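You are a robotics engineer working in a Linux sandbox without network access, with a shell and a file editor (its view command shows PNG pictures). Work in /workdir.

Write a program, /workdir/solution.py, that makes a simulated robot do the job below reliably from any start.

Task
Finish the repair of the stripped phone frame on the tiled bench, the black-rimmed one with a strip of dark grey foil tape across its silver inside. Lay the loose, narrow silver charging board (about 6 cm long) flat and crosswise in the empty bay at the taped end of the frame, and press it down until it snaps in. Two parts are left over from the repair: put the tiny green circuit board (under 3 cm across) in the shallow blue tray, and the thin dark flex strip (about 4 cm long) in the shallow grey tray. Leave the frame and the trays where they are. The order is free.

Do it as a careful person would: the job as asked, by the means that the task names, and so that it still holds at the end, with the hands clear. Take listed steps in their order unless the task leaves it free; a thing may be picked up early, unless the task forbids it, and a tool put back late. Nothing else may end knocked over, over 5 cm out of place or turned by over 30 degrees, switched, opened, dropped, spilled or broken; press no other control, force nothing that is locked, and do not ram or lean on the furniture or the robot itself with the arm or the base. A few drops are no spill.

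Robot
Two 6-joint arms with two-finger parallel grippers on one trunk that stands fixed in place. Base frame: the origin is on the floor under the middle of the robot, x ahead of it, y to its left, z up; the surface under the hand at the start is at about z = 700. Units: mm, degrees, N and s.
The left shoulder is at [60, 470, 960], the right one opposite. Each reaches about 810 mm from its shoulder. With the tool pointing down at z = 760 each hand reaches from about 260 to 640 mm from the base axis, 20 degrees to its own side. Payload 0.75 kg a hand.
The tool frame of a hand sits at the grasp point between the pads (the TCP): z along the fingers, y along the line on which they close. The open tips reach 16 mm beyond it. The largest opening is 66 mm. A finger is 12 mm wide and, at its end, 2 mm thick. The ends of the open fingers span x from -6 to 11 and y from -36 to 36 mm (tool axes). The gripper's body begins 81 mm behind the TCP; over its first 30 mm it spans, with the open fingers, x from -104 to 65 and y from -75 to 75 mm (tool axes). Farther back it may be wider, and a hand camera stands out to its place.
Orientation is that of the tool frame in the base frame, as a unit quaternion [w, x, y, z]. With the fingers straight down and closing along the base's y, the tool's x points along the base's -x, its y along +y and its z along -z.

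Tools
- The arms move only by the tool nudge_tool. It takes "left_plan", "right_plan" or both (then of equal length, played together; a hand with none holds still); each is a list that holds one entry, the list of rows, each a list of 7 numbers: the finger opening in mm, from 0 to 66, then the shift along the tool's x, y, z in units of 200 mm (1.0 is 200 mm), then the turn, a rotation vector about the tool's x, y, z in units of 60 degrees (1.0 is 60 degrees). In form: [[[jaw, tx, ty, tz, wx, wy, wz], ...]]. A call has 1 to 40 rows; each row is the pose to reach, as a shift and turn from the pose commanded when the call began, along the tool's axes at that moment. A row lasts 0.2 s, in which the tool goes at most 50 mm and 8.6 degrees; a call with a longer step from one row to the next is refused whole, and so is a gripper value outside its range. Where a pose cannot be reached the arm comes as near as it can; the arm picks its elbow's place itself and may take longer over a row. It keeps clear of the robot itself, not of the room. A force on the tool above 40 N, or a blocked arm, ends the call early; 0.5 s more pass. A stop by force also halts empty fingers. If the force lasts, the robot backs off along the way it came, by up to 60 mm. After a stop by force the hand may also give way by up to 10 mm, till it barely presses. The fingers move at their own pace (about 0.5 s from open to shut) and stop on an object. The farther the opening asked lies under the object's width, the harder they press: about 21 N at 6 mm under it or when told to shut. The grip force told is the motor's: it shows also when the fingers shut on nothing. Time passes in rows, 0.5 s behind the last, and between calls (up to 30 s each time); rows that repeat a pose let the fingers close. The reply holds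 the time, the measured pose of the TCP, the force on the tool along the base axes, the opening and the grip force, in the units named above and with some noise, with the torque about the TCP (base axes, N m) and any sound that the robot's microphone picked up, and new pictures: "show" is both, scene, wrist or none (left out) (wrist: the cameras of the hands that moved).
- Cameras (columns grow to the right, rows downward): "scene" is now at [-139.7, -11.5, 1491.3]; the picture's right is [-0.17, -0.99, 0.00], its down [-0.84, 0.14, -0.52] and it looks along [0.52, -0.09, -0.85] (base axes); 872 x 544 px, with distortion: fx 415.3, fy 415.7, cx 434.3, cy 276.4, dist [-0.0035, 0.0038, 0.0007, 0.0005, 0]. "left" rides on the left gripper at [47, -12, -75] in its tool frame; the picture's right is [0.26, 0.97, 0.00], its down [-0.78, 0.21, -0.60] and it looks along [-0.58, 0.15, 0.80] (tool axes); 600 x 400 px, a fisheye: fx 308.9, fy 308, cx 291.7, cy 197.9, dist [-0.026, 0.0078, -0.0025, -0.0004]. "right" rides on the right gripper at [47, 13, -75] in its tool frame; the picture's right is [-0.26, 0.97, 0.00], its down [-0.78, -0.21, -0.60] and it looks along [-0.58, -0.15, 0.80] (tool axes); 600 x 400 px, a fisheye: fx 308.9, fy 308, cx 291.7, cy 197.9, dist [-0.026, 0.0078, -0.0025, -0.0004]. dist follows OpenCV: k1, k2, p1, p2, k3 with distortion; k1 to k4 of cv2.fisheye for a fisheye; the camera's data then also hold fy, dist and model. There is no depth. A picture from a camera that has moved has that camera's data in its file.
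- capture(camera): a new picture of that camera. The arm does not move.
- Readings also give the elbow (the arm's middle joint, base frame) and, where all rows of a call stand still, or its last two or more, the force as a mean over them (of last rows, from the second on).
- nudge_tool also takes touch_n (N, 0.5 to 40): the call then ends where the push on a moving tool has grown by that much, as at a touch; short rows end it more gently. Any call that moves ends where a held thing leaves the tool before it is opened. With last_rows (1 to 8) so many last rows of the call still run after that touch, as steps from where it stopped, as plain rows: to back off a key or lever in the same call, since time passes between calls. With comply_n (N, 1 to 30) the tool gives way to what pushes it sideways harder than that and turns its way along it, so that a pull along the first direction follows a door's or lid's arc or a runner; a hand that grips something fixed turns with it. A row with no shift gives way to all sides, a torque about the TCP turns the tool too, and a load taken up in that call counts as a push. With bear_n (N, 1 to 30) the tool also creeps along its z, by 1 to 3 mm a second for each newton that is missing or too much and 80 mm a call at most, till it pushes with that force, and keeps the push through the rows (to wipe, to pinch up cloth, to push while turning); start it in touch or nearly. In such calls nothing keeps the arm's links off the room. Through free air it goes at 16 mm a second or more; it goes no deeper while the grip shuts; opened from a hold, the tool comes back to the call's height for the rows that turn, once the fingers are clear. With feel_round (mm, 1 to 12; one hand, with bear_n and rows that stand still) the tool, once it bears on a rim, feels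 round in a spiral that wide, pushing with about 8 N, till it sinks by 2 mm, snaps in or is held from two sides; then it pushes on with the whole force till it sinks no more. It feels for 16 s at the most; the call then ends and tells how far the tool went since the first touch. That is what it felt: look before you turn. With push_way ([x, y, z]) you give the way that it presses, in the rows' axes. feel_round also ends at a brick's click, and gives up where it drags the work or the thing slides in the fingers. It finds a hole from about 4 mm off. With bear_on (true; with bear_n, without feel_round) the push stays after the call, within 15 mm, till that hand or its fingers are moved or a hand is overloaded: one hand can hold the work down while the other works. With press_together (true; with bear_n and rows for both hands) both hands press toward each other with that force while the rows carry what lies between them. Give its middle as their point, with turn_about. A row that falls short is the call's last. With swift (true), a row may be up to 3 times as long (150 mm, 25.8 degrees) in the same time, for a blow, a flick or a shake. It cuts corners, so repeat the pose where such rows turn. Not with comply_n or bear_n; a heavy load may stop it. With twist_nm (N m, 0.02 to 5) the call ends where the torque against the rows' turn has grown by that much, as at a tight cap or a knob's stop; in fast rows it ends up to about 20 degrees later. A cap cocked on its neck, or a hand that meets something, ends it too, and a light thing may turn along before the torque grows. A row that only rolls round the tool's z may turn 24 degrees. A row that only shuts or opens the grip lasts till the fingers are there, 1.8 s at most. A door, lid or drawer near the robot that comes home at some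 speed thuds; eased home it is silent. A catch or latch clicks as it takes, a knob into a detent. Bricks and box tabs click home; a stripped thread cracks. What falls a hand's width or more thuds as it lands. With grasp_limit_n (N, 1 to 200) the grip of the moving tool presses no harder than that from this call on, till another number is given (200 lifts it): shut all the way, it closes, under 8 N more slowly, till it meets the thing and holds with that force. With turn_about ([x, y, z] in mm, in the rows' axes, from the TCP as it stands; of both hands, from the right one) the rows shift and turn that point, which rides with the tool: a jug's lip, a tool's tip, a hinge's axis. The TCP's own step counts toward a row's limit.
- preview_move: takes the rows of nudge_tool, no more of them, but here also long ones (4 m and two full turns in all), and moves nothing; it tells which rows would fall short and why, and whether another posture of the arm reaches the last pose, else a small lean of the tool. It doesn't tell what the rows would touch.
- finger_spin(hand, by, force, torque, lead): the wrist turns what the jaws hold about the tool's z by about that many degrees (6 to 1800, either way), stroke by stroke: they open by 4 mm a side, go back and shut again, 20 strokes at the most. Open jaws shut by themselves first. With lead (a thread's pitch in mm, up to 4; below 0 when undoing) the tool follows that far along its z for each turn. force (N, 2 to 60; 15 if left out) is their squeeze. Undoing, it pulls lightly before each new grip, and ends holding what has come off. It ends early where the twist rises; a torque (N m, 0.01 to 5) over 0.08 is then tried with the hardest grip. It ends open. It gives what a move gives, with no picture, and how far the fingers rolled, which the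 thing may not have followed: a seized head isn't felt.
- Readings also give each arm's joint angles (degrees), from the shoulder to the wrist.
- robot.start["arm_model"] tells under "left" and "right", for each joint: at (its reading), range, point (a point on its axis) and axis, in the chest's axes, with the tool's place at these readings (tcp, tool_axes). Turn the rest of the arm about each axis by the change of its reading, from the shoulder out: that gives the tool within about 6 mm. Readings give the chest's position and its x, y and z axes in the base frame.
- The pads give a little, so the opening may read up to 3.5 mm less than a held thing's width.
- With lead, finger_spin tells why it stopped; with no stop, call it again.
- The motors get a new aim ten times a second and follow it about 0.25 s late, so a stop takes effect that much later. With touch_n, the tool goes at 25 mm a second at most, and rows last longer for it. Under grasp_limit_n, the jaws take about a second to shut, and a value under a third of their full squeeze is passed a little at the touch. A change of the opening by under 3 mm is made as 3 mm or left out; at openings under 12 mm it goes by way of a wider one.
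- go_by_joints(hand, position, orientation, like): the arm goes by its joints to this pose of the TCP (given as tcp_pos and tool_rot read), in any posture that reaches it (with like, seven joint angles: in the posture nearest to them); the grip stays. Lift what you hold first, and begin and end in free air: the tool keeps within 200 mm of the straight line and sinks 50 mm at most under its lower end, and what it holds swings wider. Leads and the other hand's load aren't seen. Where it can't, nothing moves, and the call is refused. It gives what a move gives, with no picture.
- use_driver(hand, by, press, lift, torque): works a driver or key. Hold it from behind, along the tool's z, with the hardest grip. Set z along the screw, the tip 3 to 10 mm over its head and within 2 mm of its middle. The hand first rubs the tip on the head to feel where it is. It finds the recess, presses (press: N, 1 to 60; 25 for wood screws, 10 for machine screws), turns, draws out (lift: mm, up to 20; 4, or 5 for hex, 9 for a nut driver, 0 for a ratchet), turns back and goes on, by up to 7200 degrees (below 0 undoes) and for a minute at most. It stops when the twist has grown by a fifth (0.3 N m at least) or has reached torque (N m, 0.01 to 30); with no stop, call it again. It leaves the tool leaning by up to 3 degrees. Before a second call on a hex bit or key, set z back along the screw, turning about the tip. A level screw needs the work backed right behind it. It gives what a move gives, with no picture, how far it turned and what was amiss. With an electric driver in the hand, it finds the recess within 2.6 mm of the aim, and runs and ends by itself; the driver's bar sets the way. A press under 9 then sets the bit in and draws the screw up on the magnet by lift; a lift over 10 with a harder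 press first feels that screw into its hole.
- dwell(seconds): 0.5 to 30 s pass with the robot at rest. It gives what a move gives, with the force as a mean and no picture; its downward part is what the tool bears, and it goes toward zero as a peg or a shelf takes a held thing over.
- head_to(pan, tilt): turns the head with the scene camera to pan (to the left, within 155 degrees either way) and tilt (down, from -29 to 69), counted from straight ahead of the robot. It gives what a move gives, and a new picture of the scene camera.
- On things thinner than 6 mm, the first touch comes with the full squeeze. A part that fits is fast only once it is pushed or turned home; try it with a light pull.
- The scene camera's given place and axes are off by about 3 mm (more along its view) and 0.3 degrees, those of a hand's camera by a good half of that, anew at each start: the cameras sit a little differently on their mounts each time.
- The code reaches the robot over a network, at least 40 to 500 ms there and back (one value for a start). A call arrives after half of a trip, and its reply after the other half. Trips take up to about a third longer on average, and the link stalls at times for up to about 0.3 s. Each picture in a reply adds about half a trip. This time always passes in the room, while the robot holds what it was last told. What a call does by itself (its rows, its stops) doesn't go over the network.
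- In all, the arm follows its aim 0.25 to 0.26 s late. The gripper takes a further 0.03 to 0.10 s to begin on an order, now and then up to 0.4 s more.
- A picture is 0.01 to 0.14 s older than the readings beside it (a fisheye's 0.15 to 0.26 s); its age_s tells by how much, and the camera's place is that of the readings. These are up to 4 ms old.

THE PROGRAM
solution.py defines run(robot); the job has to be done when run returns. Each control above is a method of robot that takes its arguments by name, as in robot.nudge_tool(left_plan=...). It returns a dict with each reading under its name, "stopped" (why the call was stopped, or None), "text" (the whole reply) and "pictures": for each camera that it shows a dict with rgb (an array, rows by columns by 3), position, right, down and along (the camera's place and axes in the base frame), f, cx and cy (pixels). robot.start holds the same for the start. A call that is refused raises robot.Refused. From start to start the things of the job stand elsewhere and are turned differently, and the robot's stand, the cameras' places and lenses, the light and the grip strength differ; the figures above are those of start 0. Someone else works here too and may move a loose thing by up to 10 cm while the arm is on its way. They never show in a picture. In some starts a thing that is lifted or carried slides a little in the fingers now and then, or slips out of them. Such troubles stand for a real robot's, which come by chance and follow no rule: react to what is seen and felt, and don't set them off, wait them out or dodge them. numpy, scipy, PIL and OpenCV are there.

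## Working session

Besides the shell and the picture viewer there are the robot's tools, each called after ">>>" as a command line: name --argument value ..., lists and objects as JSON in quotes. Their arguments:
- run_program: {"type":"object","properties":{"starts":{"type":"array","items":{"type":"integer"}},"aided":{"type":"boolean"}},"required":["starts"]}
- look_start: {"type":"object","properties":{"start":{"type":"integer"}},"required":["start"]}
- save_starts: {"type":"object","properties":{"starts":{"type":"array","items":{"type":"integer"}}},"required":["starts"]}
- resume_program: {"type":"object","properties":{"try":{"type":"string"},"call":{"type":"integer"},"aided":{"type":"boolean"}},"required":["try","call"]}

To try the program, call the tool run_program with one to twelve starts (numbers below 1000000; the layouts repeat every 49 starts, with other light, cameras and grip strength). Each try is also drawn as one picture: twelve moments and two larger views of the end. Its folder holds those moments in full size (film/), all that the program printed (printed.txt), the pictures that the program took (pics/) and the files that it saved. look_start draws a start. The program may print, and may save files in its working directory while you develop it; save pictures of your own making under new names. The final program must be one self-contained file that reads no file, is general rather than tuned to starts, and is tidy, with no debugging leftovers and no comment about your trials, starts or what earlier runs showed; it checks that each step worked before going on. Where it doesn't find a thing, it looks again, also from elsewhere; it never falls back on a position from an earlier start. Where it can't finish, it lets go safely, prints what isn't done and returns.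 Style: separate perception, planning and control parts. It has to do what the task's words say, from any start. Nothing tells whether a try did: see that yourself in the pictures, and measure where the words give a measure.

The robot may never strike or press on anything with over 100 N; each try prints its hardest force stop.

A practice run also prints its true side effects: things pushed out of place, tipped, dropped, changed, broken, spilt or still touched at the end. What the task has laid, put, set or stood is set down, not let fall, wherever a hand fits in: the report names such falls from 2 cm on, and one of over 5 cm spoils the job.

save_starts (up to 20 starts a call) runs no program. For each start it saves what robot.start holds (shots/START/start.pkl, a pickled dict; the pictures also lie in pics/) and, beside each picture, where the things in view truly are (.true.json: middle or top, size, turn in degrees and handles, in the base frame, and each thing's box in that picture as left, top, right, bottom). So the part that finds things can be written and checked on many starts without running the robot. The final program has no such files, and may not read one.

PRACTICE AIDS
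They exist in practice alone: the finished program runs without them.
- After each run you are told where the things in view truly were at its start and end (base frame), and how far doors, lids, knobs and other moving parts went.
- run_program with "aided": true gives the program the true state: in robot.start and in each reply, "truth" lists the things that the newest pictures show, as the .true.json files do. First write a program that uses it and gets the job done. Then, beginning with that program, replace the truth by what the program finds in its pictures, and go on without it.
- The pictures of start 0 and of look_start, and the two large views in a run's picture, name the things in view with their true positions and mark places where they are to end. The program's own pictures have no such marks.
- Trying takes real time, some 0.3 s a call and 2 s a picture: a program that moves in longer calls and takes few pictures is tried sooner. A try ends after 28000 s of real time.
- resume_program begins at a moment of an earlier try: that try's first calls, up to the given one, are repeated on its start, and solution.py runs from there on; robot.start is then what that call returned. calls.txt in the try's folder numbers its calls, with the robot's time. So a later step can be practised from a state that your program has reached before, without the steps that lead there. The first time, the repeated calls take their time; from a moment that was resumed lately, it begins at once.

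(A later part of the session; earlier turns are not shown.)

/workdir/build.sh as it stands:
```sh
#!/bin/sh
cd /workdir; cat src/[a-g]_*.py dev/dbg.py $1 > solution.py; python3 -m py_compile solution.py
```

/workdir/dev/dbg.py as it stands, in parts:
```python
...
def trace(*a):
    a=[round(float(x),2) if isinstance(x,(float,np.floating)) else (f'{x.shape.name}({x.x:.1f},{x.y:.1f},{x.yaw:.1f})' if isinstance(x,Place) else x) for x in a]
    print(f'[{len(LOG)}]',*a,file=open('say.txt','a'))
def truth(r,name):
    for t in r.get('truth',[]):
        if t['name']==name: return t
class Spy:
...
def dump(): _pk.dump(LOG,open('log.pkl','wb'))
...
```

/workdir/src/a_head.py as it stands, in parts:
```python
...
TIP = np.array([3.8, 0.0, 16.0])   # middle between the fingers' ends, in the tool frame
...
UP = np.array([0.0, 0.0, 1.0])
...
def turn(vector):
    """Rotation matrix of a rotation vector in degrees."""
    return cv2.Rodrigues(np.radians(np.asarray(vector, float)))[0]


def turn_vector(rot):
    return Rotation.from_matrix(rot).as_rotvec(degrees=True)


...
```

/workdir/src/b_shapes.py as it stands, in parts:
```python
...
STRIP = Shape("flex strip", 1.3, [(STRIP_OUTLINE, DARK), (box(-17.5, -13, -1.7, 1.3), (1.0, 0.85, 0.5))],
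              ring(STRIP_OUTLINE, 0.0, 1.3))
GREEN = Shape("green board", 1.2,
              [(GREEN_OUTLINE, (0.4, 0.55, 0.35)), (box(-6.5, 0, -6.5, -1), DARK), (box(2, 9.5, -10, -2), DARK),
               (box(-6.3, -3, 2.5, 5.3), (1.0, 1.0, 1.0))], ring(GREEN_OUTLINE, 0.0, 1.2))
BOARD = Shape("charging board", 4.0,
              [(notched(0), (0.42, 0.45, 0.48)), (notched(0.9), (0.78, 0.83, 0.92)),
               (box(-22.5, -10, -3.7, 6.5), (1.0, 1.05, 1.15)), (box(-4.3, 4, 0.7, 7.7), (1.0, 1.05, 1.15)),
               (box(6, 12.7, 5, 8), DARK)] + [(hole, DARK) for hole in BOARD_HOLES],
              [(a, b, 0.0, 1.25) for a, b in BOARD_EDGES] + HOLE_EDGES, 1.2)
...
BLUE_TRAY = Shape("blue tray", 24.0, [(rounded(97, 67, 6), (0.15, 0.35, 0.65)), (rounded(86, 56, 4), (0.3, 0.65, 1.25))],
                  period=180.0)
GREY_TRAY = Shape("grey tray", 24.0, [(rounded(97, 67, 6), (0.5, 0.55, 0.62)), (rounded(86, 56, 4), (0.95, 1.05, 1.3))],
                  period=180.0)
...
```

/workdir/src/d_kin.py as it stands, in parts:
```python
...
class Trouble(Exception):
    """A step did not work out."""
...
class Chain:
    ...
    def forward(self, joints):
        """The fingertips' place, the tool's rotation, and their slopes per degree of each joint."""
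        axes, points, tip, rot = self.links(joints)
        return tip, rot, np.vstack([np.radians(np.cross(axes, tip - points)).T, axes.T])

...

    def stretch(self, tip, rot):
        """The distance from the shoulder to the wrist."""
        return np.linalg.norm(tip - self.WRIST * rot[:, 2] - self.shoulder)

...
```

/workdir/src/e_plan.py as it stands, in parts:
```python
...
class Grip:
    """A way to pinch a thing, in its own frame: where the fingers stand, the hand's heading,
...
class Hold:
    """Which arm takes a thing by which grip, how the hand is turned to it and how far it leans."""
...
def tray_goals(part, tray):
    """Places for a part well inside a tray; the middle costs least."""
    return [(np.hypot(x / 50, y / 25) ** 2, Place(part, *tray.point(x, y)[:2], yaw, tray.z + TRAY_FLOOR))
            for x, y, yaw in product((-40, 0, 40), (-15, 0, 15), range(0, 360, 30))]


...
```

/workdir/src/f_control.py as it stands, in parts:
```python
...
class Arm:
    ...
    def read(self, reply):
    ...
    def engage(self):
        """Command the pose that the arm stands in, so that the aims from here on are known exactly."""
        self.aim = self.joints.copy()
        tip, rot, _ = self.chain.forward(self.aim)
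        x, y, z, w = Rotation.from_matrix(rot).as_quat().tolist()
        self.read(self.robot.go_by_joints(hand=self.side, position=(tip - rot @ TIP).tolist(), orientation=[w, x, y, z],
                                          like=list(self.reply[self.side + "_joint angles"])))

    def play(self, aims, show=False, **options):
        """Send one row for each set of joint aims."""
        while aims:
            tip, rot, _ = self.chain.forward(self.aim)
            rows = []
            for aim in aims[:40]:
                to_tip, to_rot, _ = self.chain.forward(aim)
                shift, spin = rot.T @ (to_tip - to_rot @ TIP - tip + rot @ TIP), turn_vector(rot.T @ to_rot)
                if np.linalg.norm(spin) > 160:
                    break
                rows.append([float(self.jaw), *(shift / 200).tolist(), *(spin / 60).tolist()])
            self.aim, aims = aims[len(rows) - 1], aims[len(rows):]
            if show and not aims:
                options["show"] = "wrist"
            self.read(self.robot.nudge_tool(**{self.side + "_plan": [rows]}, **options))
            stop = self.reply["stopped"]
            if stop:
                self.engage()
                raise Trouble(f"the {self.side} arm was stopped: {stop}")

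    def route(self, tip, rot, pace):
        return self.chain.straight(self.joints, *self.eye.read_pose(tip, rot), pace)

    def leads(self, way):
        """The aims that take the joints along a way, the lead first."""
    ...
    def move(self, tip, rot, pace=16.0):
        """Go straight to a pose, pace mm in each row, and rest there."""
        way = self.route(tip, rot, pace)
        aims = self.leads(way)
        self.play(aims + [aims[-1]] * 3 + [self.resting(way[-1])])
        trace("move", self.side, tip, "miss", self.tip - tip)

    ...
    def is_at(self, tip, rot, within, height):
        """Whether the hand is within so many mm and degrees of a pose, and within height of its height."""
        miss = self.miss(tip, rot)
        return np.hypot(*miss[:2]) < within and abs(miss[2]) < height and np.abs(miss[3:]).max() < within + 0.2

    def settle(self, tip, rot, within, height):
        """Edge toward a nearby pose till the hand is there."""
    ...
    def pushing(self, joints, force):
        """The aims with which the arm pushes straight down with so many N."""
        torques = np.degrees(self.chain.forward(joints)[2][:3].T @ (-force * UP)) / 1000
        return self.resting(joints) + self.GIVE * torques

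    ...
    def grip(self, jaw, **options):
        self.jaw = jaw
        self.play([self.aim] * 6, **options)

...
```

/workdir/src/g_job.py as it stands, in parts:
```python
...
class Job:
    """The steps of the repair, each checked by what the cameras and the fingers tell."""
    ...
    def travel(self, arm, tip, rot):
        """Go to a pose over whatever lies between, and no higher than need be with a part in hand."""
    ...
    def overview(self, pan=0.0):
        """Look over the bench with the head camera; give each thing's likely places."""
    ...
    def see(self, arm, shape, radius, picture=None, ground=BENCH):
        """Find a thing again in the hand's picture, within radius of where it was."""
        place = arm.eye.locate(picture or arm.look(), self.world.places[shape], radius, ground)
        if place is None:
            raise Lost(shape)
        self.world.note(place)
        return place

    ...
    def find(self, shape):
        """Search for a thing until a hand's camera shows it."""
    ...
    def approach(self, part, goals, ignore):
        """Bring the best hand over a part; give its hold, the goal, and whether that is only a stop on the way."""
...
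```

```bash
cd /workdir; cat > dev/say.sh <<'E'
#!/bin/sh
# say.sh RUN_START [grep -v pattern]
d=$(python3 -c "import sys;sys.path.insert(0,'/workdir/dev');import glob;a='$1'.split('_');print(sorted(glob.glob(f'/workdir/runs/{int(a[0]):03d}_'+(f'start{a[1]}' if len(a)>1 else '*')))[0])")
grep -v "${2:-survey\|likeness\|\] move}" $d/say.txt | sed -e "s/Hold(side='\(.\)[a-z]*', grip=Grip(x=[^,]*, y=[^,]*, z=[^,]*, yaw=\([^,]*\),[^)]*)/\1 g\2/" -e 's/  */ /g' | cut -c1-200
E
chmod +x dev/say.sh; dev/say.sh 13_3 | head -60
```

```text
[6] PLAN 1.29 False r g-0.5, flip=180.0, lean=0) flex strip(415.0,-240.0,90.0)
[9] locate flex strip(280.2,-147.5,105.8) seen 1.0 matched 0.93 [ 1.87 0.74 -0.13] [0.86 2.02 2.84]
[11] locate flex strip(279.7,-147.2,105.8) seen 1.0 matched 0.89 [ 1.96 0.56 -0.13] [0.74 1.15 2.49]
[13] locate flex strip(279.5,-147.2,106.1) seen 0.96 matched 0.89 [ 2.08 0.94 -0.01] [0.62 0.86 2.27]
[14] settled 1 [ 0.11 -0.19 -1.14 -0.27 -0.06 -0.07]
[15] locate flex strip(279.6,-147.2,106.1) seen 1.0 matched 0.87 [2.16 0.94 0.09] [0.54 0.72 2.11]
[16] down [-0.02 -0.96 0.79] [-0.23 0.26 0.03] [-1.15 -4. 7.22]
[17] shut 5.4 [0.9 0.43 0.8 ] [-0.99 -2.37 3.59] 8.3
[21] TROUBLE Lost('the grey tray is not where it was')
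[24] set down [1.68 2.15 0.43] [-1.28 -2.81 8.46]
[30] PLAN 1.48 False r g-0.5, flip=180.0, lean=-5) flex strip(411.0,-232.0,120.0)
[33] locate flex strip(282.2,-148.1,105.9) seen 1.0 matched 0.89 [2.31 0.76 0.4 ] [0.92 1.2 2.2 ]
[35] locate flex strip(281.4,-148.2,106.0) seen 0.9 matched 0.82 [2.08 0.63 0.24] [0.68 1.03 2.09]
[37] locate flex strip(281.0,-148.0,106.2) seen 0.88 matched 0.88 [1.97 0.72 0.02] [0.6 0.87 2.04]
[44] settled 7 [-0.32 -0.34 0.03 0.02 0.08 -0.05]
[45] locate flex strip(281.2,-148.4,106.2) seen 0.92 matched 0.86 [ 2.03 0.71 -0.2 ] [0.55 0.75 1.93]
[46] down [0.61 1.88 0.48] [ 0.52 -0.14 -0.17] [-0.91 0.66 3.25]
[47] shut 5.3 [0.56 1.54 0.37] [0.93 1.75 2.35] 7.9
[51] TROUBLE Lost('the grey tray is not where it was')
[54] set down [1.38 2.17 0.57] [-2.76 -5.01 8.43]
[60] PLAN 1.35 False r g-0.5, flip=180.0, lean=0) flex strip(411.0,-232.0,120.0)
[63] locate flex strip(285.0,-149.3,105.9) seen 1.0 matched 0.88 [ 2.02 0.83 -0.16] [1.03 1.13 2.08]
[65] locate flex strip(284.3,-149.4,105.9) seen 1.0 matched 0.86 [ 1.87 0.89 -0.25] [0.72 0.93 1.96]
[67] locate flex strip(284.0,-149.5,106.0) seen 1.0 matched 0.9 [ 2.14 1.19 -0.14] [0.55 0.74 1.79]
[68] down [-0.59 -1.02 0.97] [-0.16 0.17 -0.07] [-3.3 -5.89 7.9 ]
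[69] shut 0.0 [1.01 1.01 2.09] [-2.13 -3.47 4.46] 0.0
[69] TROUBLE Trouble('the fingers missed the flex strip')
[75] locate flex strip(288.2,-147.6,106.1) seen 1.0 matched 0.88 [ 2.22 1.23 -0.46] [1.15 0.76 1.57]
[75] PLAN 1.35 False r g-0.5, flip=0.0, lean=0) flex strip(411.0,-232.0,120.0)
[78] locate flex strip(288.2,-149.2,106.0) seen 1.0 matched 0.89 [ 2.47 1.31 -0.29] [0.65 0.82 1.46]
[80] locate flex strip(286.7,-149.7,106.1) seen 0.77 matched 0.87 [ 1.96 1.29 -0.29] [0.6 0.74 1.46]
[82] locate flex strip(286.7,-149.2,106.1) seen 1.0 matched 0.87 [2.13 1.26 0.07] [0.5 0.64 1.4 ]
[83] settled 1 [-0.31 -0.4 -0.9 -0.18 -0.17 -0.16]
[84] locate flex strip(286.6,-149.1,106.1) seen 0.98 matched 0.9 [2.03 1.35 0.1 ] [0.45 0.56 1.35]
[85] down [ 0.09 -0.05 0.82] [0.02 0.24 0.16] [-1.78 -3.4 6.68]
[86] shut 5.4 [0.41 1.31 0.81] [-0.25 -0.51 3.66] 7.6
[87] STOPPED stopped in row 5 (right hand): the held thing left the tool; the commanded pose is now the measured one
[88] TROUBLE Trouble('the right arm was stopped: stopped in row 5 (right hand): the held thing left the tool; the commanded pose is now the measured one')
[94] locate flex strip(288.3,-153.3,104.2) seen 1.0 matched 0.87 [ 2.14 1.38 -0.16] [1.1 0.76 1.25]
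[94] PLAN 1.35 False r g-0.5, flip=0.0, lean=0) flex strip(411.0,-232.0,90.0)
[97] locate flex strip(288.6,-155.1,104.4) seen 1.0 matched 0.88 [ 2.11 1.37 -0.18] [0.67 0.82 1.26]
[99] locate flex strip(288.0,-155.6,104.3) seen 0.8 matched 0.86 [ 1.69 1.35 -0.14] [0.6 0.74 1.28]
[101] locate flex strip(287.3,-155.3,104.2) seen 0.93 matched 0.87 [ 2.09 1.38 -0.02] [0.51 0.63 1.27]
[105] settled 4 [-0.18 -0.17 0.41 0.09 0.04 -0.05]
[106] locate flex strip(287.2,-155.1,104.3) seen 0.99 matched 0.79 [1.79 1.34 0.1 ] [0.46 0.57 1.24]
[107] down [-0.09 -1.02 0.6 ] [-0.29 0.07 -0.03] [-3.6 -6.36 6.47]
[108] STOPPED stopped in row 3 (right hand): the force on the tool passed its limit at 40 N (the readings are from after the stop); the commanded pose is now the measured one
[109] TROUBLE Trouble('the right arm was stopped: stopped in row 3 (right hand): the force on the tool passed its limit at 40 N (the readings are from after the stop); the commanded pose is now the me
[112] locate flex strip(288.5,-154.3,103.6) seen 1.0 matched 0.92 [ 1.8 1.28 -0.24] [1.12 0.75 1.2 ]
[112] PLAN 1.34 False r g-0.5, flip=0.0, lean=0) flex strip(411.0,-232.0,90.0)
[115] locate flex strip(288.7,-155.9,103.5) seen 1.0 matched 0.88 [ 2.04 1.37 -0.22] [0.68 0.82 1.23]
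[117] locate flex strip(287.9,-155.9,103.7) seen 0.88 matched 0.91 [ 1.89 1.39 -0.12] [0.57 0.73 1.25]
[119] locate flex strip(287.5,-155.9,103.5) seen 1.0 matched 0.75 [ 1.73 1.32 -0.05] [0.49 0.64 1.22]
[121] settled 2 [-0.14 0.46 -0.03 0.26 -0.18 0.11]
[122] locate flex strip(287.5,-155.8,103.5) seen 0.99 matched 0.86 [1.85 1.27 0.05] [0.44 0.56 1.19]
[123] down [-0.07 -1. 0.77] [-0.37 0.19 -0.12] [-1.3 -2.02 6.48]
[124] shut 0.0 [2.63 2.43 3.82] [1.62 1.83 4.53] 1.7
[124] TROUBLE Trouble('the fingers missed the flex strip')
[127] PLAN 1.44 False l g0.0, flip=0.0, lean=0) green board(505.0,270.0,210.0)
[132] locate green board(372.2,281.2,199.9) seen 1.0 matched 0.79 [ 0.43 -1.77 0.1 ] [0.47 1.22 1.23]
```

```bash
cd /workdir && dev/say.sh 13_3 'survey\|likeness\|\] move\|locate\|settled\|STOPPED' | sed -n '27,90p' | cut -c1-170
```

```text
[164] down [ 0.62 0.22 -0.13] [ 0.26 -0.12 -0. ] [-8.55 4.75 3.92]
[165] shut 22.2 [ 1.29 0.02 -0.04] [-5.64 3.61 3.77] 5.6
[167] TROUBLE Trouble('the left arm was stopped: stopped in row 4 (left hand): the held thing left the tool; the commanded pose is now the measured one')
[173] PLAN 1.48 False l g0.0, flip=0.0, lean=0) green board(505.0,270.0,210.0)
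[185] down [-0.77 -0.38 -0.58] [ 0.17 0.2 -0.27] [-5.1 2.53 3.69]
[186] shut 22.6 [-0.41 0.53 -0.57] [-0.63 1.08 5.36] 4.9
[190] TROUBLE Lost('the blue tray is not where it was')
[193] set down [ 1.3 -0.74 -0.57] [-0.7 0.33 6.18]
[199] PLAN 1.47 False l g0.0, flip=0.0, lean=0) green board(505.0,274.0,210.0)
[207] down [-0.77 -0.11 -0.3 ] [ 0. 0.03 -0.25] [ 0.45 -1.22 0.32]
[208] shut 22.2 [-0.56 -0.13 -0.4 ] [ 0.54 -0.63 0.62] 9.1
[210] TROUBLE Trouble('the left arm was stopped: stopped in row 4 (left hand): the held thing left the tool; the commanded pose is now the measured one')
[216] PLAN 1.46 False l g0.0, flip=0.0, lean=0) green board(505.0,274.0,210.0)
[229] down [-0.74 0.84 -0.14] [ 0. -0.06 -0.18] [-3.83 2.68 1.62]
[230] shut 21.0 [-0.6 0.53 0.34] [-3.96 2.93 3.1 ] 4.9
[232] TROUBLE Trouble('the left arm was stopped: stopped in row 4 (left hand): the held thing left the tool; the commanded pose is now the measured one')
[238] PLAN 1.46 False l g0.0, flip=0.0, lean=0) green board(505.0,274.0,210.0)
[246] down [-0.6 0.06 -0.16] [ 0.1 -0.03 -0.21] [-5.37 3.97 1.68]
[247] shut 22.2 [-0.41 0.09 -0.06] [-2.85 2.24 2.75] 7.7
[249] TROUBLE Trouble('the left arm was stopped: stopped in row 4 (left hand): the held thing left the tool; the commanded pose is now the measured one')
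[255] PLAN 1.46 False l g0.0, flip=0.0, lean=0) green board(505.0,274.0,210.0)
[268] down [-0.04 0.21 0.41] [ 0.25 0.11 -0.38] [-4.77 3.09 3.17]
[270] TROUBLE Trouble('the left arm was stopped: stopped in row 5 (left hand): the held thing left the tool; the commanded pose is now the measured one')
[270] PLAN 2.29 False l g90.0, flip=0.0, lean=-5) charging board(365.8,37.9,434.2)
[289] down [ 1.14 -1.12 1.78] [-0.43 -0.51 0.13] [ 2.01 -1.53 5.27]
[290] shut 7.8 [ 0.25 -0.58 1.66] [-2.73 2.36 4.31] 15.1
[292] TROUBLE Trouble('the left arm was stopped: stopped in row 4 (left hand): the held thing left the tool; the commanded pose is now the measured one')
[298] PLAN 2.28 False l g90.0, flip=0.0, lean=-5) charging board(365.8,37.9,434.2)
[311] down [ 0.89 -0.38 1.4 ] [-0.12 -0.1 0.14] [1.35 0.28 4.62]
[312] shut 7.7 [ 0.19 -0.58 1.5 ] [-2.22 2.14 2.84] 21.8
[314] TROUBLE Trouble('the left arm was stopped: stopped in row 4 (left hand): the held thing left the tool; the commanded pose is now the measured one')
[320] PLAN 2.28 False l g90.0, flip=0.0, lean=-5) charging board(365.8,37.9,434.2)
[339] down [ 0.93 -0.51 1.3 ] [-0.18 -0.17 0.02] [-4.23 3.71 3.7 ]
[340] shut 7.7 [ 0.82 -0.51 1.3 ] [-4.08 2.17 2.84] 16.4
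[342] track [-0.01 0.14 -0.9 0.87 -0.93 -0.29] [0.08 0.11 0.23 1.13 0.75 0.26] seen 0.82 matched 0.77
[346] track [ 0.21 0.18 -0.34 1.6 1.08 0.27] [0.07 0.1 0.22 1.19 0.65 0.2 ] seen 0.82 matched 0.73
[346] over bay [ -0.48 1.97 -22.67 0.34 -2.58 -1.68] T 1.4 -1.9 z[724.0, 729.0] yaw2.0 tilt1 []
[348] track [ 0.02 0.05 -0.21 0.88 0.38 0.1 ] [0.06 0.09 0.2 1.52 0.63 0.18] seen 0.82 matched 0.67
[348] over bay [ -0.17 -0.01 -13.81 0.07 -1.14 -0.13] T -0.1 -0.3 z[715.0, 720.0] yaw0.0 tilt2 []
[350] track [-0.04 0.06 0.12 1.79 -0.35 -0.09] [0.07 0.08 0.2 1.41 0.66 0.18] seen 0.82 matched 0.83
[350] over bay [-1.64 -0.61 -6.16 -0.6 -1.85 -0.12] T 1.8 0.3 z[707.0, 712.0] yaw0.0 tilt3 []
[359] track [-0.04 0.15 -0.07 1. -0.33 0.03] [0.06 0.08 0.19 1.33 0.62 0.15] seen 0.81 matched 0.81
[359] over bay [-0.16 -0.25 -5.25 -0.59 -0.87 -0.32] T -0.1 -0.3 z[706.0, 712.0] yaw0.0 tilt5 []
[364] track [ 0.03 -0.01 0.01 0.35 0.08 0.04] [0.07 0.07 0.19 1.3 0.65 0.16] seen 0.81 matched 0.78
[364] over bay [ 0.08 -0.63 -4.85 -0.18 -0.61 -0.15] T -0.4 0.6 z[705.0, 712.0] yaw0.0 tilt6 []
[373] track [-0.02 -0.02 0.08 0.13 0.05 0.01] [0.06 0.07 0.19 1.29 0.61 0.15] seen 0.81 matched 0.8
[373] over bay [-0.09 -1.14 -4.55 -0.22 -0.17 -0.13] T -0.4 0.6 z[705.0, 712.0] yaw0.0 tilt7 [('near', -0.0)]
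[379] laid [-0.13 1.1 -3.09 0.26 0.01 0.03] [-1.87 2.79 3.15] T 1.1 -1.0 z[703.0, 710.0] yaw0.0 tilt7 [('near', -0.0)]
[380] pressed [-0.11 0.83 -1.77 0.02 -0.09 -0. ] [ 3.2 -4.8 -2.7] T 0.2 -1.3 z[703.0, 712.0] yaw0.0 tilt11 [('near', -0.0)]
[385] track [-0.35 0.12 2.42 4.03 2.4 -1.19] [0.07 0.07 0.24 1.5 0.98 0.19] seen 1.0 matched 0.71
[385] inspect [-0.35 0.12 2.42] [ 4.03 2.4 -1.19] T 0.1 -0.2 z[703.0, 709.0] yaw-1.0 tilt2 [('far ', 0.1)]
[390] on end -10 [ 1.79 -2.41 4.91] [-0.84 2.04 5.7 ] T 0.1 -0.2 z[701.0, 709.0] yaw-1.0 tilt3 [('far ', -0.0)]
[391] SOUND ['heard: snap']
[392] TROUBLE Trouble('the left arm was stopped: stopped in row 12 (left hand): the force on the tool passed its limit at 40 N (the readings are from after the stop); the
[411] PLAN 9.31 False r g90.0, flip=0.0, lean=-15) charging board(361.1,17.5,442.1)
[416] TROUBLE Lost('the charging board is not where it was')
[443] PLAN 10.03 False r g90.0, flip=180.0, lean=10) charging board(361.1,17.5,442.1)
[447] TROUBLE Lost('the charging board is not where it was')
[496] TROUBLE Trouble('the charging board is nowhere to be seen')
```

```bash
cd /workdir && dev/say.sh 13_15 'survey\|likeness [fgcp]..[^y]\|\] move\|locate\|settled\|STOPPED' | cut -c1-170 | head -70
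```

```text
[6] PLAN 1.49 False r g-0.5, flip=0.0, lean=5) flex strip(435.0,-360.0,300.0)
[14] down [-0.76 0.14 1.57] [-0.24 0.29 -0.14] [-7.48 -4.37 7.52]
[15] shut 5.5 [0.65 0.14 1.86] [-1.53 -0.82 5.43] 8.3
[19] likeness grey tray [(0.28, 431, -360, 166), (0.0, 407, -388, 0), (0.0, 407, -388, 0)]
[19] TROUBLE Lost('the grey tray is not where it was')
[22] set down [2.69 1.6 1.68] [-4.36 -4.36 8.88]
[28] likeness grey tray [(0.48, 431, -356, 166), (0.37, 379, -344, 166), (0.31, 351, -464, 166)]
[28] PLAN 3.1 False r g-0.5, flip=0.0, lean=5) flex strip(431.0,-356.0,300.0)
[36] down [-0.19 -0.75 1.45] [-0.25 0.2 -0.09] [ 0.55 0.28 10.44]
[37] shut 5.4 [1.21 0.45 1.65] [-1.66 -1.47 5.47] 9.4
[41] likeness grey tray [(0.26, 435, -360, 166), (0.0, 403, -384, 0), (0.0, 403, -384, 0)]
[41] TROUBLE Lost('the grey tray is not where it was')
[44] set down [4.15 2.71 1.45] [-1.66 -2.17 9.2 ]
[50] likeness grey tray [(0.5, 431, -356, 166), (0.38, 383, -344, 166), (0.31, 475, -240, 166)]
[50] PLAN 2.0 False r g-0.5, flip=0.0, lean=5) flex strip(431.0,-356.0,300.0)
[58] down [0.05 0.01 1.32] [-0.06 0.09 -0.22] [-2.55 -1.2 9.36]
[59] shut 5.4 [1.11 1.05 1.62] [-4.51 -3.3 4.51] 8.8
[63] likeness grey tray [(0.27, 435, -360, 166), (0.0, 403, -384, 0), (0.0, 403, -384, 0)]
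[63] TROUBLE Lost('the grey tray is not where it was')
[66] set down [3.56 2.63 1.72] [-2. -1.32 8.2 ]
[72] likeness grey tray [(0.48, 431, -356, 166), (0.37, 383, -344, 166), (0.3, 355, -464, 166)]
[72] PLAN 1.22 False r g-0.5, flip=180.0, lean=0) flex strip(431.0,-356.0,300.0)
[80] down [ 0.74 -0.46 1.78] [-0.14 -0.11 -0.13] [-5.59 -4.2 8.85]
[81] shut 8.1 [-0.52 -0.83 1.77] [ 0.18 0.27 11.54] 5.0
[85] likeness grey tray [(0.35, 435, -360, 166), (0.0, 403, -384, 0), (0.0, 403, -384, 0)]
[85] TROUBLE Lost('the grey tray is not where it was')
[88] set down [4.21 2.9 2.07] [0.47 0.13 9.82]
[94] likeness grey tray [(0.47, 435, -360, 166), (0.37, 375, -344, 166), (0.31, 359, -468, 166)]
[94] PLAN 1.22 False r g-0.5, flip=180.0, lean=0) flex strip(435.0,-360.0,300.0)
[102] down [-0.56 0.06 1.9 ] [-0.2 0.28 0.08] [-8.36 -5.14 8.41]
[103] shut 5.5 [0.74 0.76 2.09] [-0.21 -0.53 6.11] 6.9
[107] likeness grey tray [(0.35, 435, -360, 166), (0.0, 407, -388, 0), (0.0, 407, -388, 0)]
[110] set down [4.39 1.26 1.6 ] [-0.55 -0.25 9.58]
[115] PLAN 1.63 False l g0.0, flip=180.0, lean=0) green board(475.0,200.0,30.0)
[130] down [-0.79 0.93 -0.44] [ 0.21 0.07 -0.24] [-2.13 2.32 1.69]
[131] shut 22.4 [ 0.18 0.71 -0.43] [-1.02 1.44 0.81] 6.0
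[133] TROUBLE Trouble('the left arm was stopped: stopped in row 4 (left hand): the force on the tool passed its limit at 40 N (the readings are from after the stop); the 
[139] PLAN 1.62 False l g0.0, flip=180.0, lean=0) green board(475.0,200.0,30.0)
[149] down [ 0.99 -0.67 -0.48] [ 0.01 -0.04 -0.15] [0.39 0.91 1.95]
[150] shut 22.3 [ 0.69 -0.77 -0.58] [0.37 0.69 1.39] 6.8
[152] TROUBLE Trouble('the left arm was stopped: stopped in row 3 (left hand): the held thing left the tool; the commanded pose is now the measured one')
[158] PLAN 1.58 False l g0.0, flip=180.0, lean=0) green board(475.0,200.0,60.0)
[170] down [ 0.36 0.09 -0.11] [ 0.15 0.03 -0.06] [ 2.02 -2.27 4.15]
[171] shut 22.3 [ 0.73 -0.28 -0.12] [-0.48 0.13 4.58] 7.4
[175] likeness blue tray [(0.37, 475, 192, 97), (0.0, 447, 172, 0), (0.0, 447, 172, 0)]
[178] set down [ 2.14 -1.23 -0.52] [ 5.88 -3.38 3.87]
[183] PLAN 5.98 False l g90.0, flip=180.0, lean=10) charging board(316.1,-38.7,97.9)
[197] down [-0.12 -0.85 1.04] [-0.06 0.07 0.09] [ 1.68 -2.84 2.63]
[198] shut 7.6 [-0.35 -1.32 0.53] [ 3.22 -4.83 1.83] 20.4
[200] track [ 0.22 0.35 -0.48 -0.05 -0.03 0.08] [0.09 0.16 0.2 0.86 0.78 0.54] seen 0.43 matched 0.76
[203] track [-0.09 0.04 -0.14 0.34 -0.65 0.67] [0.09 0.16 0.2 0.92 0.82 0.56] seen 0.43 matched 0.76
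[203] TROUBLE Lost('the phone frame is not where it was')
[206] set down [ 0.56 -1.52 0.54] [-3.46 4.36 5.61]
[213] PLAN 6.35 False l g90.0, flip=180.0, lean=10) charging board(317.2,-39.6,99.2)
[231] down [ 0.42 -0.62 1.03] [-0.13 -0.09 0.14] [-3.25 3.9 3.02]
[232] shut 7.9 [ 0.62 -1.17 0.93] [ 1.76 -2.47 1.81] 9.6
[234] track [ 0.14 0.25 -0.85 0.22 -0.05 0.01] [0.09 0.16 0.2 0.83 0.77 0.53] seen 0.44 matched 0.82
[237] track [-0.03 0.06 -0.09 0.05 -0.34 0.47] [0.09 0.15 0.19 0.77 0.81 0.55] seen 0.44 matched 0.84
[237] over bay [-106.65 112.73 -23.5 -0.37 -1.12 -9.57] T -6.8 -4.4 z[721.0, 727.0] yaw1.0 tilt3 [('near', -0.0)]
[240] track [-0.06 -0.03 -0.09 0.57 -0.21 0.2 ] [0.09 0.16 0.2 0.83 0.8 0.55] seen 0.44 matched 0.84
[240] TROUBLE Lost('the phone frame is not where it was')
[240] TROUBLE Refused('row 1 steps farther than a row can; nothing moved')
[240] TROUBLE Refused('row 1 steps farther than a row can; nothing moved')
[240] TROUBLE Refused('row 1 steps farther than a row can; nothing moved')
[240] TROUBLE Refused('row 1 steps farther than a row can; nothing moved')
```

```bash
cd /workdir && python3 - <<'E'
s=open('src/f_control.py').read()
a=s.index("    def play("); b=s.index("    def route(")
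s=s[:a]+'''    def play(self, aims, show=False, **options):
        """Send one row for each set of joint aims, and more rows between those that lie far apart."""
        steps = zip([self.aim, *aims], aims)
        aims = [aim for old, new in steps for aim in np.linspace(old, new, 2 + int(np.abs(new - old) @ self.STRIDE))[1:]]
        while aims:
            tip, rot, _ = self.chain.forward(self.aim)
            rows = []
            for aim in aims[:40]:
                to_tip, to_rot, _ = self.chain.forward(aim)
                shift, spin = rot.T @ (to_tip - to_rot @ TIP - tip + rot @ TIP), turn_vector(rot.T @ to_rot)
                if np.linalg.norm(spin) > 160:
                    break
                rows.append([float(self.jaw), *(shift / 200).tolist(), *(spin / 60).tolist()])
            self.aim, aims = aims[len(rows) - 1], aims[len(rows):]
            if show and not aims:
                options["show"] = "wrist"
            self.read(self.robot.nudge_tool(**{self.side + "_plan": [rows]}, **options))
            stop = self.reply["stopped"]
            if stop:
                self.engage()
                raise Trouble(f"the {self.side} arm was stopped: {stop}")

'''+s[b:]
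s=s.replace('''        steps = zip([self.aim, *aims], aims)
        aims = [aim for old, new in steps for aim in np.linspace(old, new, 2 + int(np.abs(new - old) @ self.STRIDE))[1:]]
''','''        steps = zip([self.aim, *aims], aims)
        aims = [aim for old, new in steps for aim in np.linspace(old, new, 1 + self.chain.rows(old, new))[1:]]
''')
open('src/f_control.py','w').write(s)
s=open('src/d_kin.py').read()
s=s.replace('''    def stretch(self''','''    def rows(self, joints, others):
        """How many rows it takes from one set of joint angles to another."""
        (tip, rot, _), (to_tip, to_rot, _) = self.forward(joints), self.forward(others)
        return 1 + int(max(np.linalg.norm(to_tip - tip) / 40, np.linalg.norm(turn_vector(to_rot @ rot.T)) / 7.5))

    def stretch(self''')
open('src/d_kin.py','w').write(s)
E
cat > dev/e5.py <<'E'
def run(robot):
    robot=Spy(robot)
    try: main(robot)
    finally: dump()
TNAME={STRIP:'black flex strip',GREEN:'small circuit board',BOARD:'charging board'}
def main(robot):
    J=Job(robot); J.overview(); rng=np.random.default_rng(int(abs(robot.start['left_tcp_pos'][0])*10))
    for part,tray,n in ((GREEN,BLUE_TRAY,24),(STRIP,GREY_TRAY,12)):
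        hold,goal,_=J.approach(part,tray_goals(part,J.world.places[tray]),())
        A=J.arms[hold.side]; w=hold.grip.width; A.jaw=hold.jaw
        tip,rot=hold.pose(J.world.places[part]); A.move(tip+16*UP,rot,8.0); J.see(A,part,12); A.move(tip+8*UP,rot,4.0)
        modes=list(rng.permutation(['lim5','pos1.5','pos3','full']*(n//4))); downs=rng.permutation([0,3,8]*(n//3)); rolls=rng.permutation([-1.2,0,1.2]*(n//3)); leans=rng.permutation([0,12]*(n//2))
        for mode,down,roll,lean in zip(modes,downs,rolls,leans):
            h=replace(hold,lean=lean); out={}
            def pose():
                tip,rot=h.pose(J.world.places[part]); return tip,turn(-rot[:,0]*roll)@rot
            try:
                J.see(A,part,30); tip,rot=pose()
                if not A.is_at(tip+6*UP,rot,3,4): A.move(tip+6*UP,rot,3.0); J.see(A,part,8); tip,rot=pose()
                A.settle(tip+5*UP,rot,0.8,2.5)
                way=A.route(tip-1.5*UP,rot,2.0); aims=A.leads(way); A.play(aims+[aims[-1]]*2+[A.pushing(way[-1],down)]*3)
                out['z']=round(A.tip[2]-tip[2],2); out['y']=round((A.tip-tip)@rot[:,1],1); out['roll']=round(roll-turn_vector(A.rot@rot.T)@rot[:,0],2); out['stage']='close'
                if mode=='lim5': A.grip(0.0,grasp_limit_n=5)
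                elif mode=='full': A.grip(0.0,grasp_limit_n=200)
                else:
                    A.jaw=w-float(mode[3:]); js=[w+6,w+3]*(w>12)+[A.jaw]*5
                    A.read(robot.nudge_tool(**{A.side+'_plan':[[[j,0,0,0,0,0,0] for j in js]]},grasp_limit_n=200))
                    if A.reply['stopped']: st=A.reply['stopped']; A.engage(); raise Trouble(st)
                out.update(gap=A.gap,F=A.reply[A.side+'_finger_force'],z2=round(A.tip[2]-tip[2],2),stage='lift')
                A.move(A.tip+8*UP,rot,2.0); t=truth(A.reply,TNAME[part])
                out.update(gap2=A.gap,F2=A.reply[A.side+'_finger_force'],t=t and (t['foot_top_z'],t['tilt']),stage='OK' if A.gap>w-4 else 'empty')
                A.move(tip+1.0*UP,rot,2.0)
            except Lost: trace('lost'); J.find(part); tip,rot=hold.pose(J.world.places[part]); J.travel(A,tip+10*UP,rot)
            except Trouble as e: out['why']='force' if 'force' in str(e) else 'left' if 'left the' in str(e) else str(e)
            trace('TRIAL',part.name[:5],mode,down,roll,lean,' '.join(f'{k}={v}' for k,v in out.items()))
            A.grip(hold.jaw); A.move(np.r_[A.tip[:2],707],A.rot,3.0)
E
./build.sh dev/e5.py
```

```text
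(no output)
```

>>> run_program --starts '[15,52]' --aided true

```text
start 15: the program ran to its end; ended at 912 s after 396 calls; force stops 3, the hardest at 48 N; side effects: none; picture: runs/014_start15/film.png
truly, at the start (base frame, mm): stripped phone frame middle [381.0, -30.0, 703.0], turned 8.0 degrees; small circuit board middle [320.0, 182.0, 701.0], turned 50.0 degrees; board tray top [474.0, 194.0, 702.0], turned -85.0 degrees; black flex strip middle [375.0, -238.0, 701.0], turned -36.0 degrees; scrap tray top [436.0, -359.0, 702.0], turned 166.0 degrees; grey scrap tray middle [436.0, -359.0, 712.0], turned 166.0 degrees; blue board tray middle [474.0, 194.0, 712.0], turned -85.0 degrees; charging board middle [370.0, 30.0, 702.0], turned -90.0 degrees; foil tape tail middle [341.0, -15.0, 702.0], turned to 0.2 degrees (shut 0.0, open 100.0); foil tape tail middle [343.0, -31.0, 702.0], turned to -0.2 degrees (shut 0.0, open 100.0); gold phone back cover middle [809.0, -318.0, 961.0], turned -147.0 degrees; foil tape strip middle [346.0, -51.0, 702.0], turned 8.0 degrees; dark phone frame middle [821.0, -342.0, 955.0], turned -152.0 degrees; empty red can middle [566.0, 354.0, 768.0], turned -132.0 degrees; narrow charger lead tip middle [593.0, -543.0, 703.0], turned 179.0 degrees; wide charger lead tip middle [659.0, -518.0, 703.0], turned 135.0 degrees
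truly, at the end (base frame, mm): stripped phone frame middle [381.0, -30.0, 703.0], turned 8.0 degrees; small circuit board middle [353.0, 182.0, 701.0], turned -27.0 degrees; board tray top [474.0, 194.0, 702.0], turned -85.0 degrees; black flex strip middle [376.0, -219.0, 701.0], turned -40.0 degrees; scrap tray top [436.0, -359.0, 702.0], turned 166.0 degrees; grey scrap tray middle [436.0, -359.0, 712.0], turned 166.0 degrees; foil tape strip middle [346.0, -51.0, 702.0], turned 8.0 degrees; foil tape tail middle [343.0, -31.0, 702.0], turned to -0.2 degrees (shut 0.0, open 100.0); foil tape tail middle [341.0, -15.0, 702.0], turned to 0.2 degrees (shut 0.0, open 100.0); charging board middle [370.0, 30.0, 702.0], turned -90.0 degrees; empty red can middle [566.0, 354.0, 768.0], turned -132.0 degrees; blue board tray middle [474.0, 194.0, 712.0], turned -85.0 degrees; narrow charger lead tip middle [593.0, -543.0, 703.0], turned 179.0 degrees
truly, parts that move: foil tape tail turns from 0 (shut) to 100 (open) degrees: 0.2 at the start, 0.2 to 0.2 on the way, 0.2 at the end; foil tape tail turns from 0 (shut) to 100 (open) degrees: -0.2 at the start, -0.2 to -0.2 on the way, -0.2 at the end; curved tweezers arm turns from 0 (shut) to 4 (open) degrees: -0 at the start, -0 to -0 on the way, -0 at the end; far board catch slides from 0 (shut) to 1 (open) mm: -0 at the start, -0 to -0 on the way, -0 at the end

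start 52: the program ran to its end; ended at 928 s after 433 calls; force stops 3, the hardest at 40 N; side effects: none; picture: runs/014_start52/film.png
truly, at the start (base frame, mm): stripped phone frame middle [425.0, 24.0, 703.0], turned -17.0 degrees; small circuit board middle [371.0, 284.0, 701.0], turned -152.0 degrees; board tray top [500.0, 270.0, 702.0], turned -90.0 degrees; black flex strip middle [280.0, -149.0, 701.0], turned 126.0 degrees; scrap tray top [412.0, -234.0, 702.0], turned 3.0 degrees; blue board tray middle [500.0, 270.0, 712.0], turned -90.0 degrees; grey scrap tray middle [412.0, -234.0, 712.0], turned 3.0 degrees; near board catch middle [356.0, 12.0, 703.0], slid to -0.0 (shut 0.0, open 1.0); foil tape strip middle [384.0, 20.0, 702.0], turned -17.0 degrees; empty red can middle [566.0, 504.0, 768.0], turned -132.0 degrees; charging board middle [370.0, 180.0, 702.0], turned -90.0 degrees; foil tape tail middle [390.0, 39.0, 702.0], turned to -0.2 degrees (shut 0.0, open 100.0); foil tape tail middle [394.0, 54.0, 702.0], turned to 0.2 degrees (shut 0.0, open 100.0); white backlight panel middle [667.0, 376.0, 713.0], turned -128.0 degrees; small ivory phone shell middle [679.0, 351.0, 709.0], turned -95.0 degrees; far board catch middle [374.0, 73.0, 703.0], slid to -0.0 (shut 0.0, open 1.0)
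truly, at the end (base frame, mm): stripped phone frame middle [425.0, 24.0, 703.0], turned -17.0 degrees; small circuit board middle [285.0, 225.0, 701.0], turned -137.0 degrees; board tray top [500.0, 270.0, 702.0], turned -90.0 degrees; black flex strip middle [298.0, -265.0, 701.0], turned 119.0 degrees; scrap tray top [431.0, -235.0, 702.0], turned -1.0 degrees; grey scrap tray middle [431.0, -235.0, 712.0], turned -1.0 degrees; foil tape strip middle [384.0, 20.0, 702.0], turned -17.0 degrees; foil tape tail middle [390.0, 39.0, 702.0], turned to -0.2 degrees (shut 0.0, open 100.0); foil tape tail middle [394.0, 54.0, 702.0], turned to 0.2 degrees (shut 0.0, open 100.0); far board catch middle [374.0, 73.0, 703.0], slid to -0.0 (shut 0.0, open 1.0); narrow charger lead tip middle [593.0, -393.0, 703.0], turned 179.0 degrees; steel alcohol dish middle [432.0, -552.0, 716.0], turned -90.0 degrees; charging board middle [370.0, 180.0, 702.0], turned -90.0 degrees; blue board tray middle [500.0, 270.0, 712.0], turned -90.0 degrees; wide charger lead tip middle [659.0, -368.0, 703.0], turned 135.0 degrees; yellow power strip middle [604.0, -526.0, 726.0], turned -104.0 degrees
truly, parts that move: near board catch slides from 0 (shut) to 1 (open) mm: -0 at the start, -0 to -0 on the way, -0 at the end; foil tape tail turns from 0 (shut) to 100 (open) degrees: -0.2 at the start, -0.2 to -0.2 on the way, -0.2 at the end; foil tape tail turns from 0 (shut) to 100 (open) degrees: 0.2 at the start, 0.2 to 0.2 on the way, 0.2 at the end; far board catch slides from 0 (shut) to 1 (open) mm: -0 at the start, -0 to -0 on the way, -0 at the end
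```

```bash
cd /workdir; for r in 15 52; do grep TRIAL runs/014_start$r/say.txt | cut -d' ' -f3- | sort; echo; done
```

```text
flex  full 0 0.0 0 z=1.74 y=1.0 roll=0.2 stage=close why=force
flex  full 8 0.0 0 z=1.17 y=-0.3 roll=0.07 stage=OK gap=5.0 F=29.3 z2=1.27 gap2=5.0 F2=29.0 t=([708.0, 710.0], 0)
flex  full 8 1.2 12 z=1.57 y=0.3 roll=1.1 stage=OK gap=5.0 F=29.9 z2=1.67 gap2=5.0 F2=28.8 t=([709.0, 710.0], 0)
flex  lim5 0 -1.2 12 z=2.41 y=0.1 roll=-0.95 stage=empty gap=0.0 F=2.7 z2=4.71 gap2=0.0 F2=2.8 t=([700.0, 701.0], 0)
flex  lim5 3 -1.2 0 z=1.69 y=-1.8 roll=-1.24 stage=OK gap=5.3 F=5.8 z2=1.6 gap2=5.3 F2=5.6 t=([708.0, 711.0], 2)
flex  lim5 8 1.2 12 z=1.29 y=-0.3 roll=1.1 stage=empty gap=10.2 F=4.9 z2=1.29 gap2=0.0 F2=22.6 t=([700.0, 701.0], 0)
flex  pos1.5 0 1.2 0 z=1.4 y=1.3 roll=1.52 stage=lift gap=5.4 F=6.3 z2=1.39 why=left
flex  pos1.5 3 -1.2 12 z=1.5 y=0.3 roll=-0.81 stage=OK gap=5.5 F=5.9 z2=1.5 gap2=5.6 F2=5.1 t=([709.0, 710.0], 1)
flex  pos1.5 3 0.0 0 z=1.45 y=0.7 roll=0.25 stage=OK gap=5.6 F=4.2 z2=1.55 gap2=5.6 F2=4.3 t=([708.0, 709.0], 0)
flex  pos3 0 0.0 0 z=1.42 y=-1.1 roll=0.03 stage=lift gap=5.2 F=12.0 z2=1.53 why=left
flex  pos3 3 -1.2 12 z=1.61 y=1.1 roll=-0.7 stage=OK gap=5.0 F=12.0 z2=1.51 gap2=5.0 F2=12.1 t=([707.0, 709.0], 1)
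flex  pos3 8 1.2 12 z=1.29 y=-0.0 roll=1.27 stage=OK gap=5.3 F=13.1 z2=1.29 gap2=5.3 F2=12.6 t=([709.0, 710.0], 0)
green full 0 0.0 12 z=-0.14 y=-0.0 roll=-0.11 stage=OK gap=21.8 F=28.6 z2=0.06 gap2=21.8 F2=28.8 t=([707.0, 708.0], 0)
green full 3 0.0 0 z=-0.39 y=0.0 roll=0.03 stage=lift gap=21.7 F=28.7 z2=-0.27 why=left
green full 3 0.0 12 z=0.11 y=0.4 roll=-0.02 stage=OK gap=21.6 F=28.8 z2=0.12 gap2=21.6 F2=29.2 t=([708.0, 709.0], 0)
green full 3 1.2 12 z=0.29 y=0.0 roll=1.11 stage=lift gap=21.6 F=29.3 z2=-0.01 why=left
green full 8 1.2 0 
green full 8 1.2 0 z=0.26 y=0.3 roll=1.2 stage=lift gap=21.6 F=28.6 z2=0.16 why=left
green lim5 0 -1.2 12 z=-0.19 y=-0.3 roll=-1.32 stage=close why=force
green lim5 3 -1.2 12 z=0.7 y=-0.3 roll=-1.27 stage=lift gap=22.3 F=6.6 z2=0.8 why=left
green lim5 3 1.2 0 z=-0.1 y=-0.3 roll=1.09 stage=lift gap=22.4 F=5.0 z2=0.12 why=left
green lim5 8 -1.2 0 z=-0.27 y=0.2 roll=-0.86 stage=lift gap=22.4 F=3.4 z2=-0.45 why=left
green lim5 8 -1.2 12 z=0.23 y=-0.3 roll=-1.52 stage=lift gap=22.3 F=5.3 z2=-0.07 why=left
green lim5 8 0.0 12 z=-0.1 y=0.4 roll=0.09 stage=empty gap=29.7 F=4.1 z2=-0.1 gap2=0.0 F2=5.7 t=([700.0, 701.0], 0)
green pos1.5 0 -1.2 12 z=0.3 y=0.7 roll=-1.19 stage=lift gap=21.9 F=7.1 z2=0.5 why=left
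green pos1.5 0 0.0 12 z=0.02 y=-0.5 roll=-0.14 stage=OK gap=22.3 F=8.0 z2=0.12 gap2=22.3 F2=8.0 t=([706.0, 708.0], 0)
green pos1.5 0 1.2 0 z=0.29 y=-0.2 roll=1.3 stage=lift gap=22.3 F=7.3 z2=0.6 why=left
green pos1.5 3 -1.2 0 z=0.32 y=-0.6 roll=-1.27 stage=close why=left
green pos1.5 3 0.0 0 z=-0.21 y=-0.2 roll=-0.22 stage=OK gap=22.3 F=8.6 z2=-0.11 gap2=22.3 F2=7.7 t=([708.0, 710.0], 0)
green pos1.5 8 -1.2 0 z=-0.04 y=0.1 roll=-1.03 stage=lift gap=22.3 F=8.0 z2=-0.25 why=left
green pos3 0 -1.2 12 z=0.49 y=0.2 roll=-1.08 stage=lift gap=21.9 F=13.1 z2=0.39 why=left
green pos3 0 0.0 12 z=-0.09 y=0.3 roll=-0.13 stage=OK gap=22.1 F=14.0 z2=0.01 gap2=22.1 F2=13.8 t=([707.0, 708.0], 0)
green pos3 0 1.2 0 z=-0.13 y=0.1 roll=1.28 stage=OK gap=21.6 F=10.6 z2=0.28 gap2=21.4 F2=10.0 t=([707.0, 708.0], 1)
green pos3 3 1.2 0 z=-0.62 y=-0.3 roll=1.05 stage=lift gap=22.0 F=13.1 z2=-0.4 why=left
green pos3 8 0.0 12 z=-0.01 y=-0.0 roll=-0.01 stage=OK gap=22.1 F=13.0 z2=0.09 gap2=22.1 F2=13.0 t=([708.0, 709.0], 0)
green pos3 8 1.2 0 z=-0.4 y=0.1 roll=1.14 stage=lift gap=22.1 F=12.5 z2=-0.3 why=force

flex  full 3 -1.2 12 z=1.76 y=-0.3 roll=-1.14 stage=lift gap=4.5 F=32.8 z2=1.66 why=left
flex  full 8 -1.2 0 z=1.04 y=0.6 roll=-1.13 stage=OK gap=4.7 F=32.9 z2=1.24 gap2=4.7 F2=32.9 t=([709.0, 712.0], 1)
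flex  full 8 0.0 12 
flex  lim5 0 -1.2 12 z=1.59 y=-0.1 roll=-1.07 stage=close why=force
flex  lim5 3 1.2 0 z=1.4 y=-0.5 roll=0.96 stage=empty gap=10.3 F=4.3 z2=1.38 gap2=0.0 F2=25.6 t=([700.0, 701.0], 0)
flex  lim5 8 1.2 12 z=1.58 y=-0.3 roll=0.98 stage=lift gap=9.6 F=4.6 z2=1.48 why=force
flex  pos1.5 3 0.0 0 z=1.22 y=-0.8 roll=-0.42 stage=close why=left
flex  pos1.5 3 1.2 0 z=1.28 y=-0.0 roll=1.25 stage=lift gap=5.5 F=5.0 z2=0.98 why=left
flex  pos1.5 8 -1.2 0 z=1.15 y=-0.6 roll=-1.55 stage=close why=left
flex  pos3 0 0.0 0 z=0.88 y=0.1 roll=-0.05 stage=lift gap=4.9 F=14.6 z2=1.01 why=left
flex  pos3 0 0.0 12 z=1.3 y=-0.5 roll=0.14 stage=OK gap=3.6 F=0.1 z2=1.8 gap2=3.6 F2=0.0 t=([700.0, 701.0], 0)
flex  pos3 0 1.2 12 z=1.83 y=0.3 roll=1.13 stage=close why=force
green full 0 1.2 0 z=-0.17 y=0.2 roll=1.3 stage=empty gap=0.0 F=23.3 z2=4.21 gap2=0.0 F2=23.2 t=([700.0, 701.0], 0)
green full 3 -1.2 12 z=12.9 y=1.7 roll=-0.03 stage=empty gap=0.0 F=23.4 z2=12.8 gap2=0.0 F2=23.5 t=([700.0, 701.0], 0)
green full 3 0.0 12 z=-0.23 y=-0.9 roll=-0.2 stage=lift gap=21.4 F=33.0 z2=-0.13 why=left
green full 8 -1.2 12 z=-0.03 y=0.3 roll=-1.12 stage=lift gap=21.4 F=32.8 z2=-0.13 why=left
green full 8 1.2 0 z=-0.46 y=-1.4 roll=0.86 stage=empty gap=0.0 F=24.8 z2=0.13 gap2=0.0 F2=24.5 t=([700.0, 701.0], 0)
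green full 8 1.2 12 z=-0.5 y=-0.1 roll=1.25 stage=empty gap=0.0 F=25.7 z2=0.5 gap2=0.0 F2=25.5 t=([700.0, 701.0], 0)
green lim5 0 -1.2 0 z=13.05 y=-1.0 roll=-0.51 stage=empty gap=0.0 F=18.5 z2=13.26 gap2=0.0 F2=18.3 t=([700.0, 701.0], 0)
green lim5 0 0.0 12 z=-0.23 y=0.8 roll=0.14 stage=empty gap=20.5 F=7.0 z2=-0.03 gap2=0.0 F2=15.3 t=([700.0, 701.0], 0)
green lim5 3 0.0 0 z=-0.32 y=0.6 roll=0.35 stage=empty gap=0.0 F=25.8 z2=-0.52 gap2=0.0 F2=25.7 t=([700.0, 701.0], 0)
green lim5 3 1.2 0 z=12.91 y=0.7 roll=2.25 stage=empty gap=0.0 F=19.1 z2=12.83 gap2=0.0 F2=18.8 t=([700.0, 701.0], 0)
green lim5 8 -1.2 0 z=11.34 y=-0.0 roll=-0.29 stage=empty gap=0.0 F=19.2 z2=10.94 gap2=0.0 F2=19.0 t=([700.0, 701.0], 0)
green lim5 8 1.2 0 z=-0.29 y=-1.5 roll=0.92 stage=empty gap=24.1 F=3.3 z2=-0.39 gap2=0.0 F2=18.5 t=([700.0, 701.0], 0)
green pos1.5 0 -1.2 0 
green pos1.5 0 -1.2 12 z=0.07 y=0.8 roll=-1.01 stage=close why=left
green pos1.5 0 0.0 0 z=12.79 y=-0.4 roll=1.05 stage=OK gap=21.3 F=0.1 z2=13.08 gap2=21.3 F2=0.1 t=([700.0, 701.0], 0)
green pos1.5 3 1.2 0 z=5.46 y=-3.1 roll=1.22 stage=OK gap=21.1 F=0.0 z2=5.76 gap2=21.1 F2=0.0 t=([700.0, 701.0], 0)
green pos1.5 3 1.2 12 z=-0.34 y=-0.4 roll=1.1 stage=lift gap=22.0 F=7.3 z2=-0.35 why=left
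green pos1.5 8 -1.2 12 z=-0.08 y=-0.2 roll=-1.17 stage=close why=left
green pos3 0 -1.2 12 z=13.32 y=1.1 roll=-0.01 stage=OK gap=20.0 F=0.1 z2=13.42 gap2=20.0 F2=0.0 t=([700.0, 701.0], 0)
green pos3 0 0.0 0 z=-0.49 y=-0.2 roll=0.11 stage=lift gap=21.8 F=15.7 z2=-0.2 why=left
green pos3 3 0.0 12 z=-0.2 y=-0.3 roll=0.07 stage=OK gap=21.6 F=5.0 z2=-0.2 gap2=20.2 F2=0.0 t=([700.0, 701.0], 0)
green pos3 3 1.2 0 
green pos3 8 0.0 12 z=-0.25 y=-0.2 roll=0.09 stage=OK gap=21.1 F=5.5 z2=-0.26 gap2=19.4 F2=0.1 t=([700.0, 701.0], 0)
green pos3 8 0.0 12 z=-0.34 y=-0.2 roll=-0.02 stage=OK gap=21.4 F=4.5 z2=-0.33 gap2=20.0 F2=0.1 t=([700.0, 701.0], 0)
```

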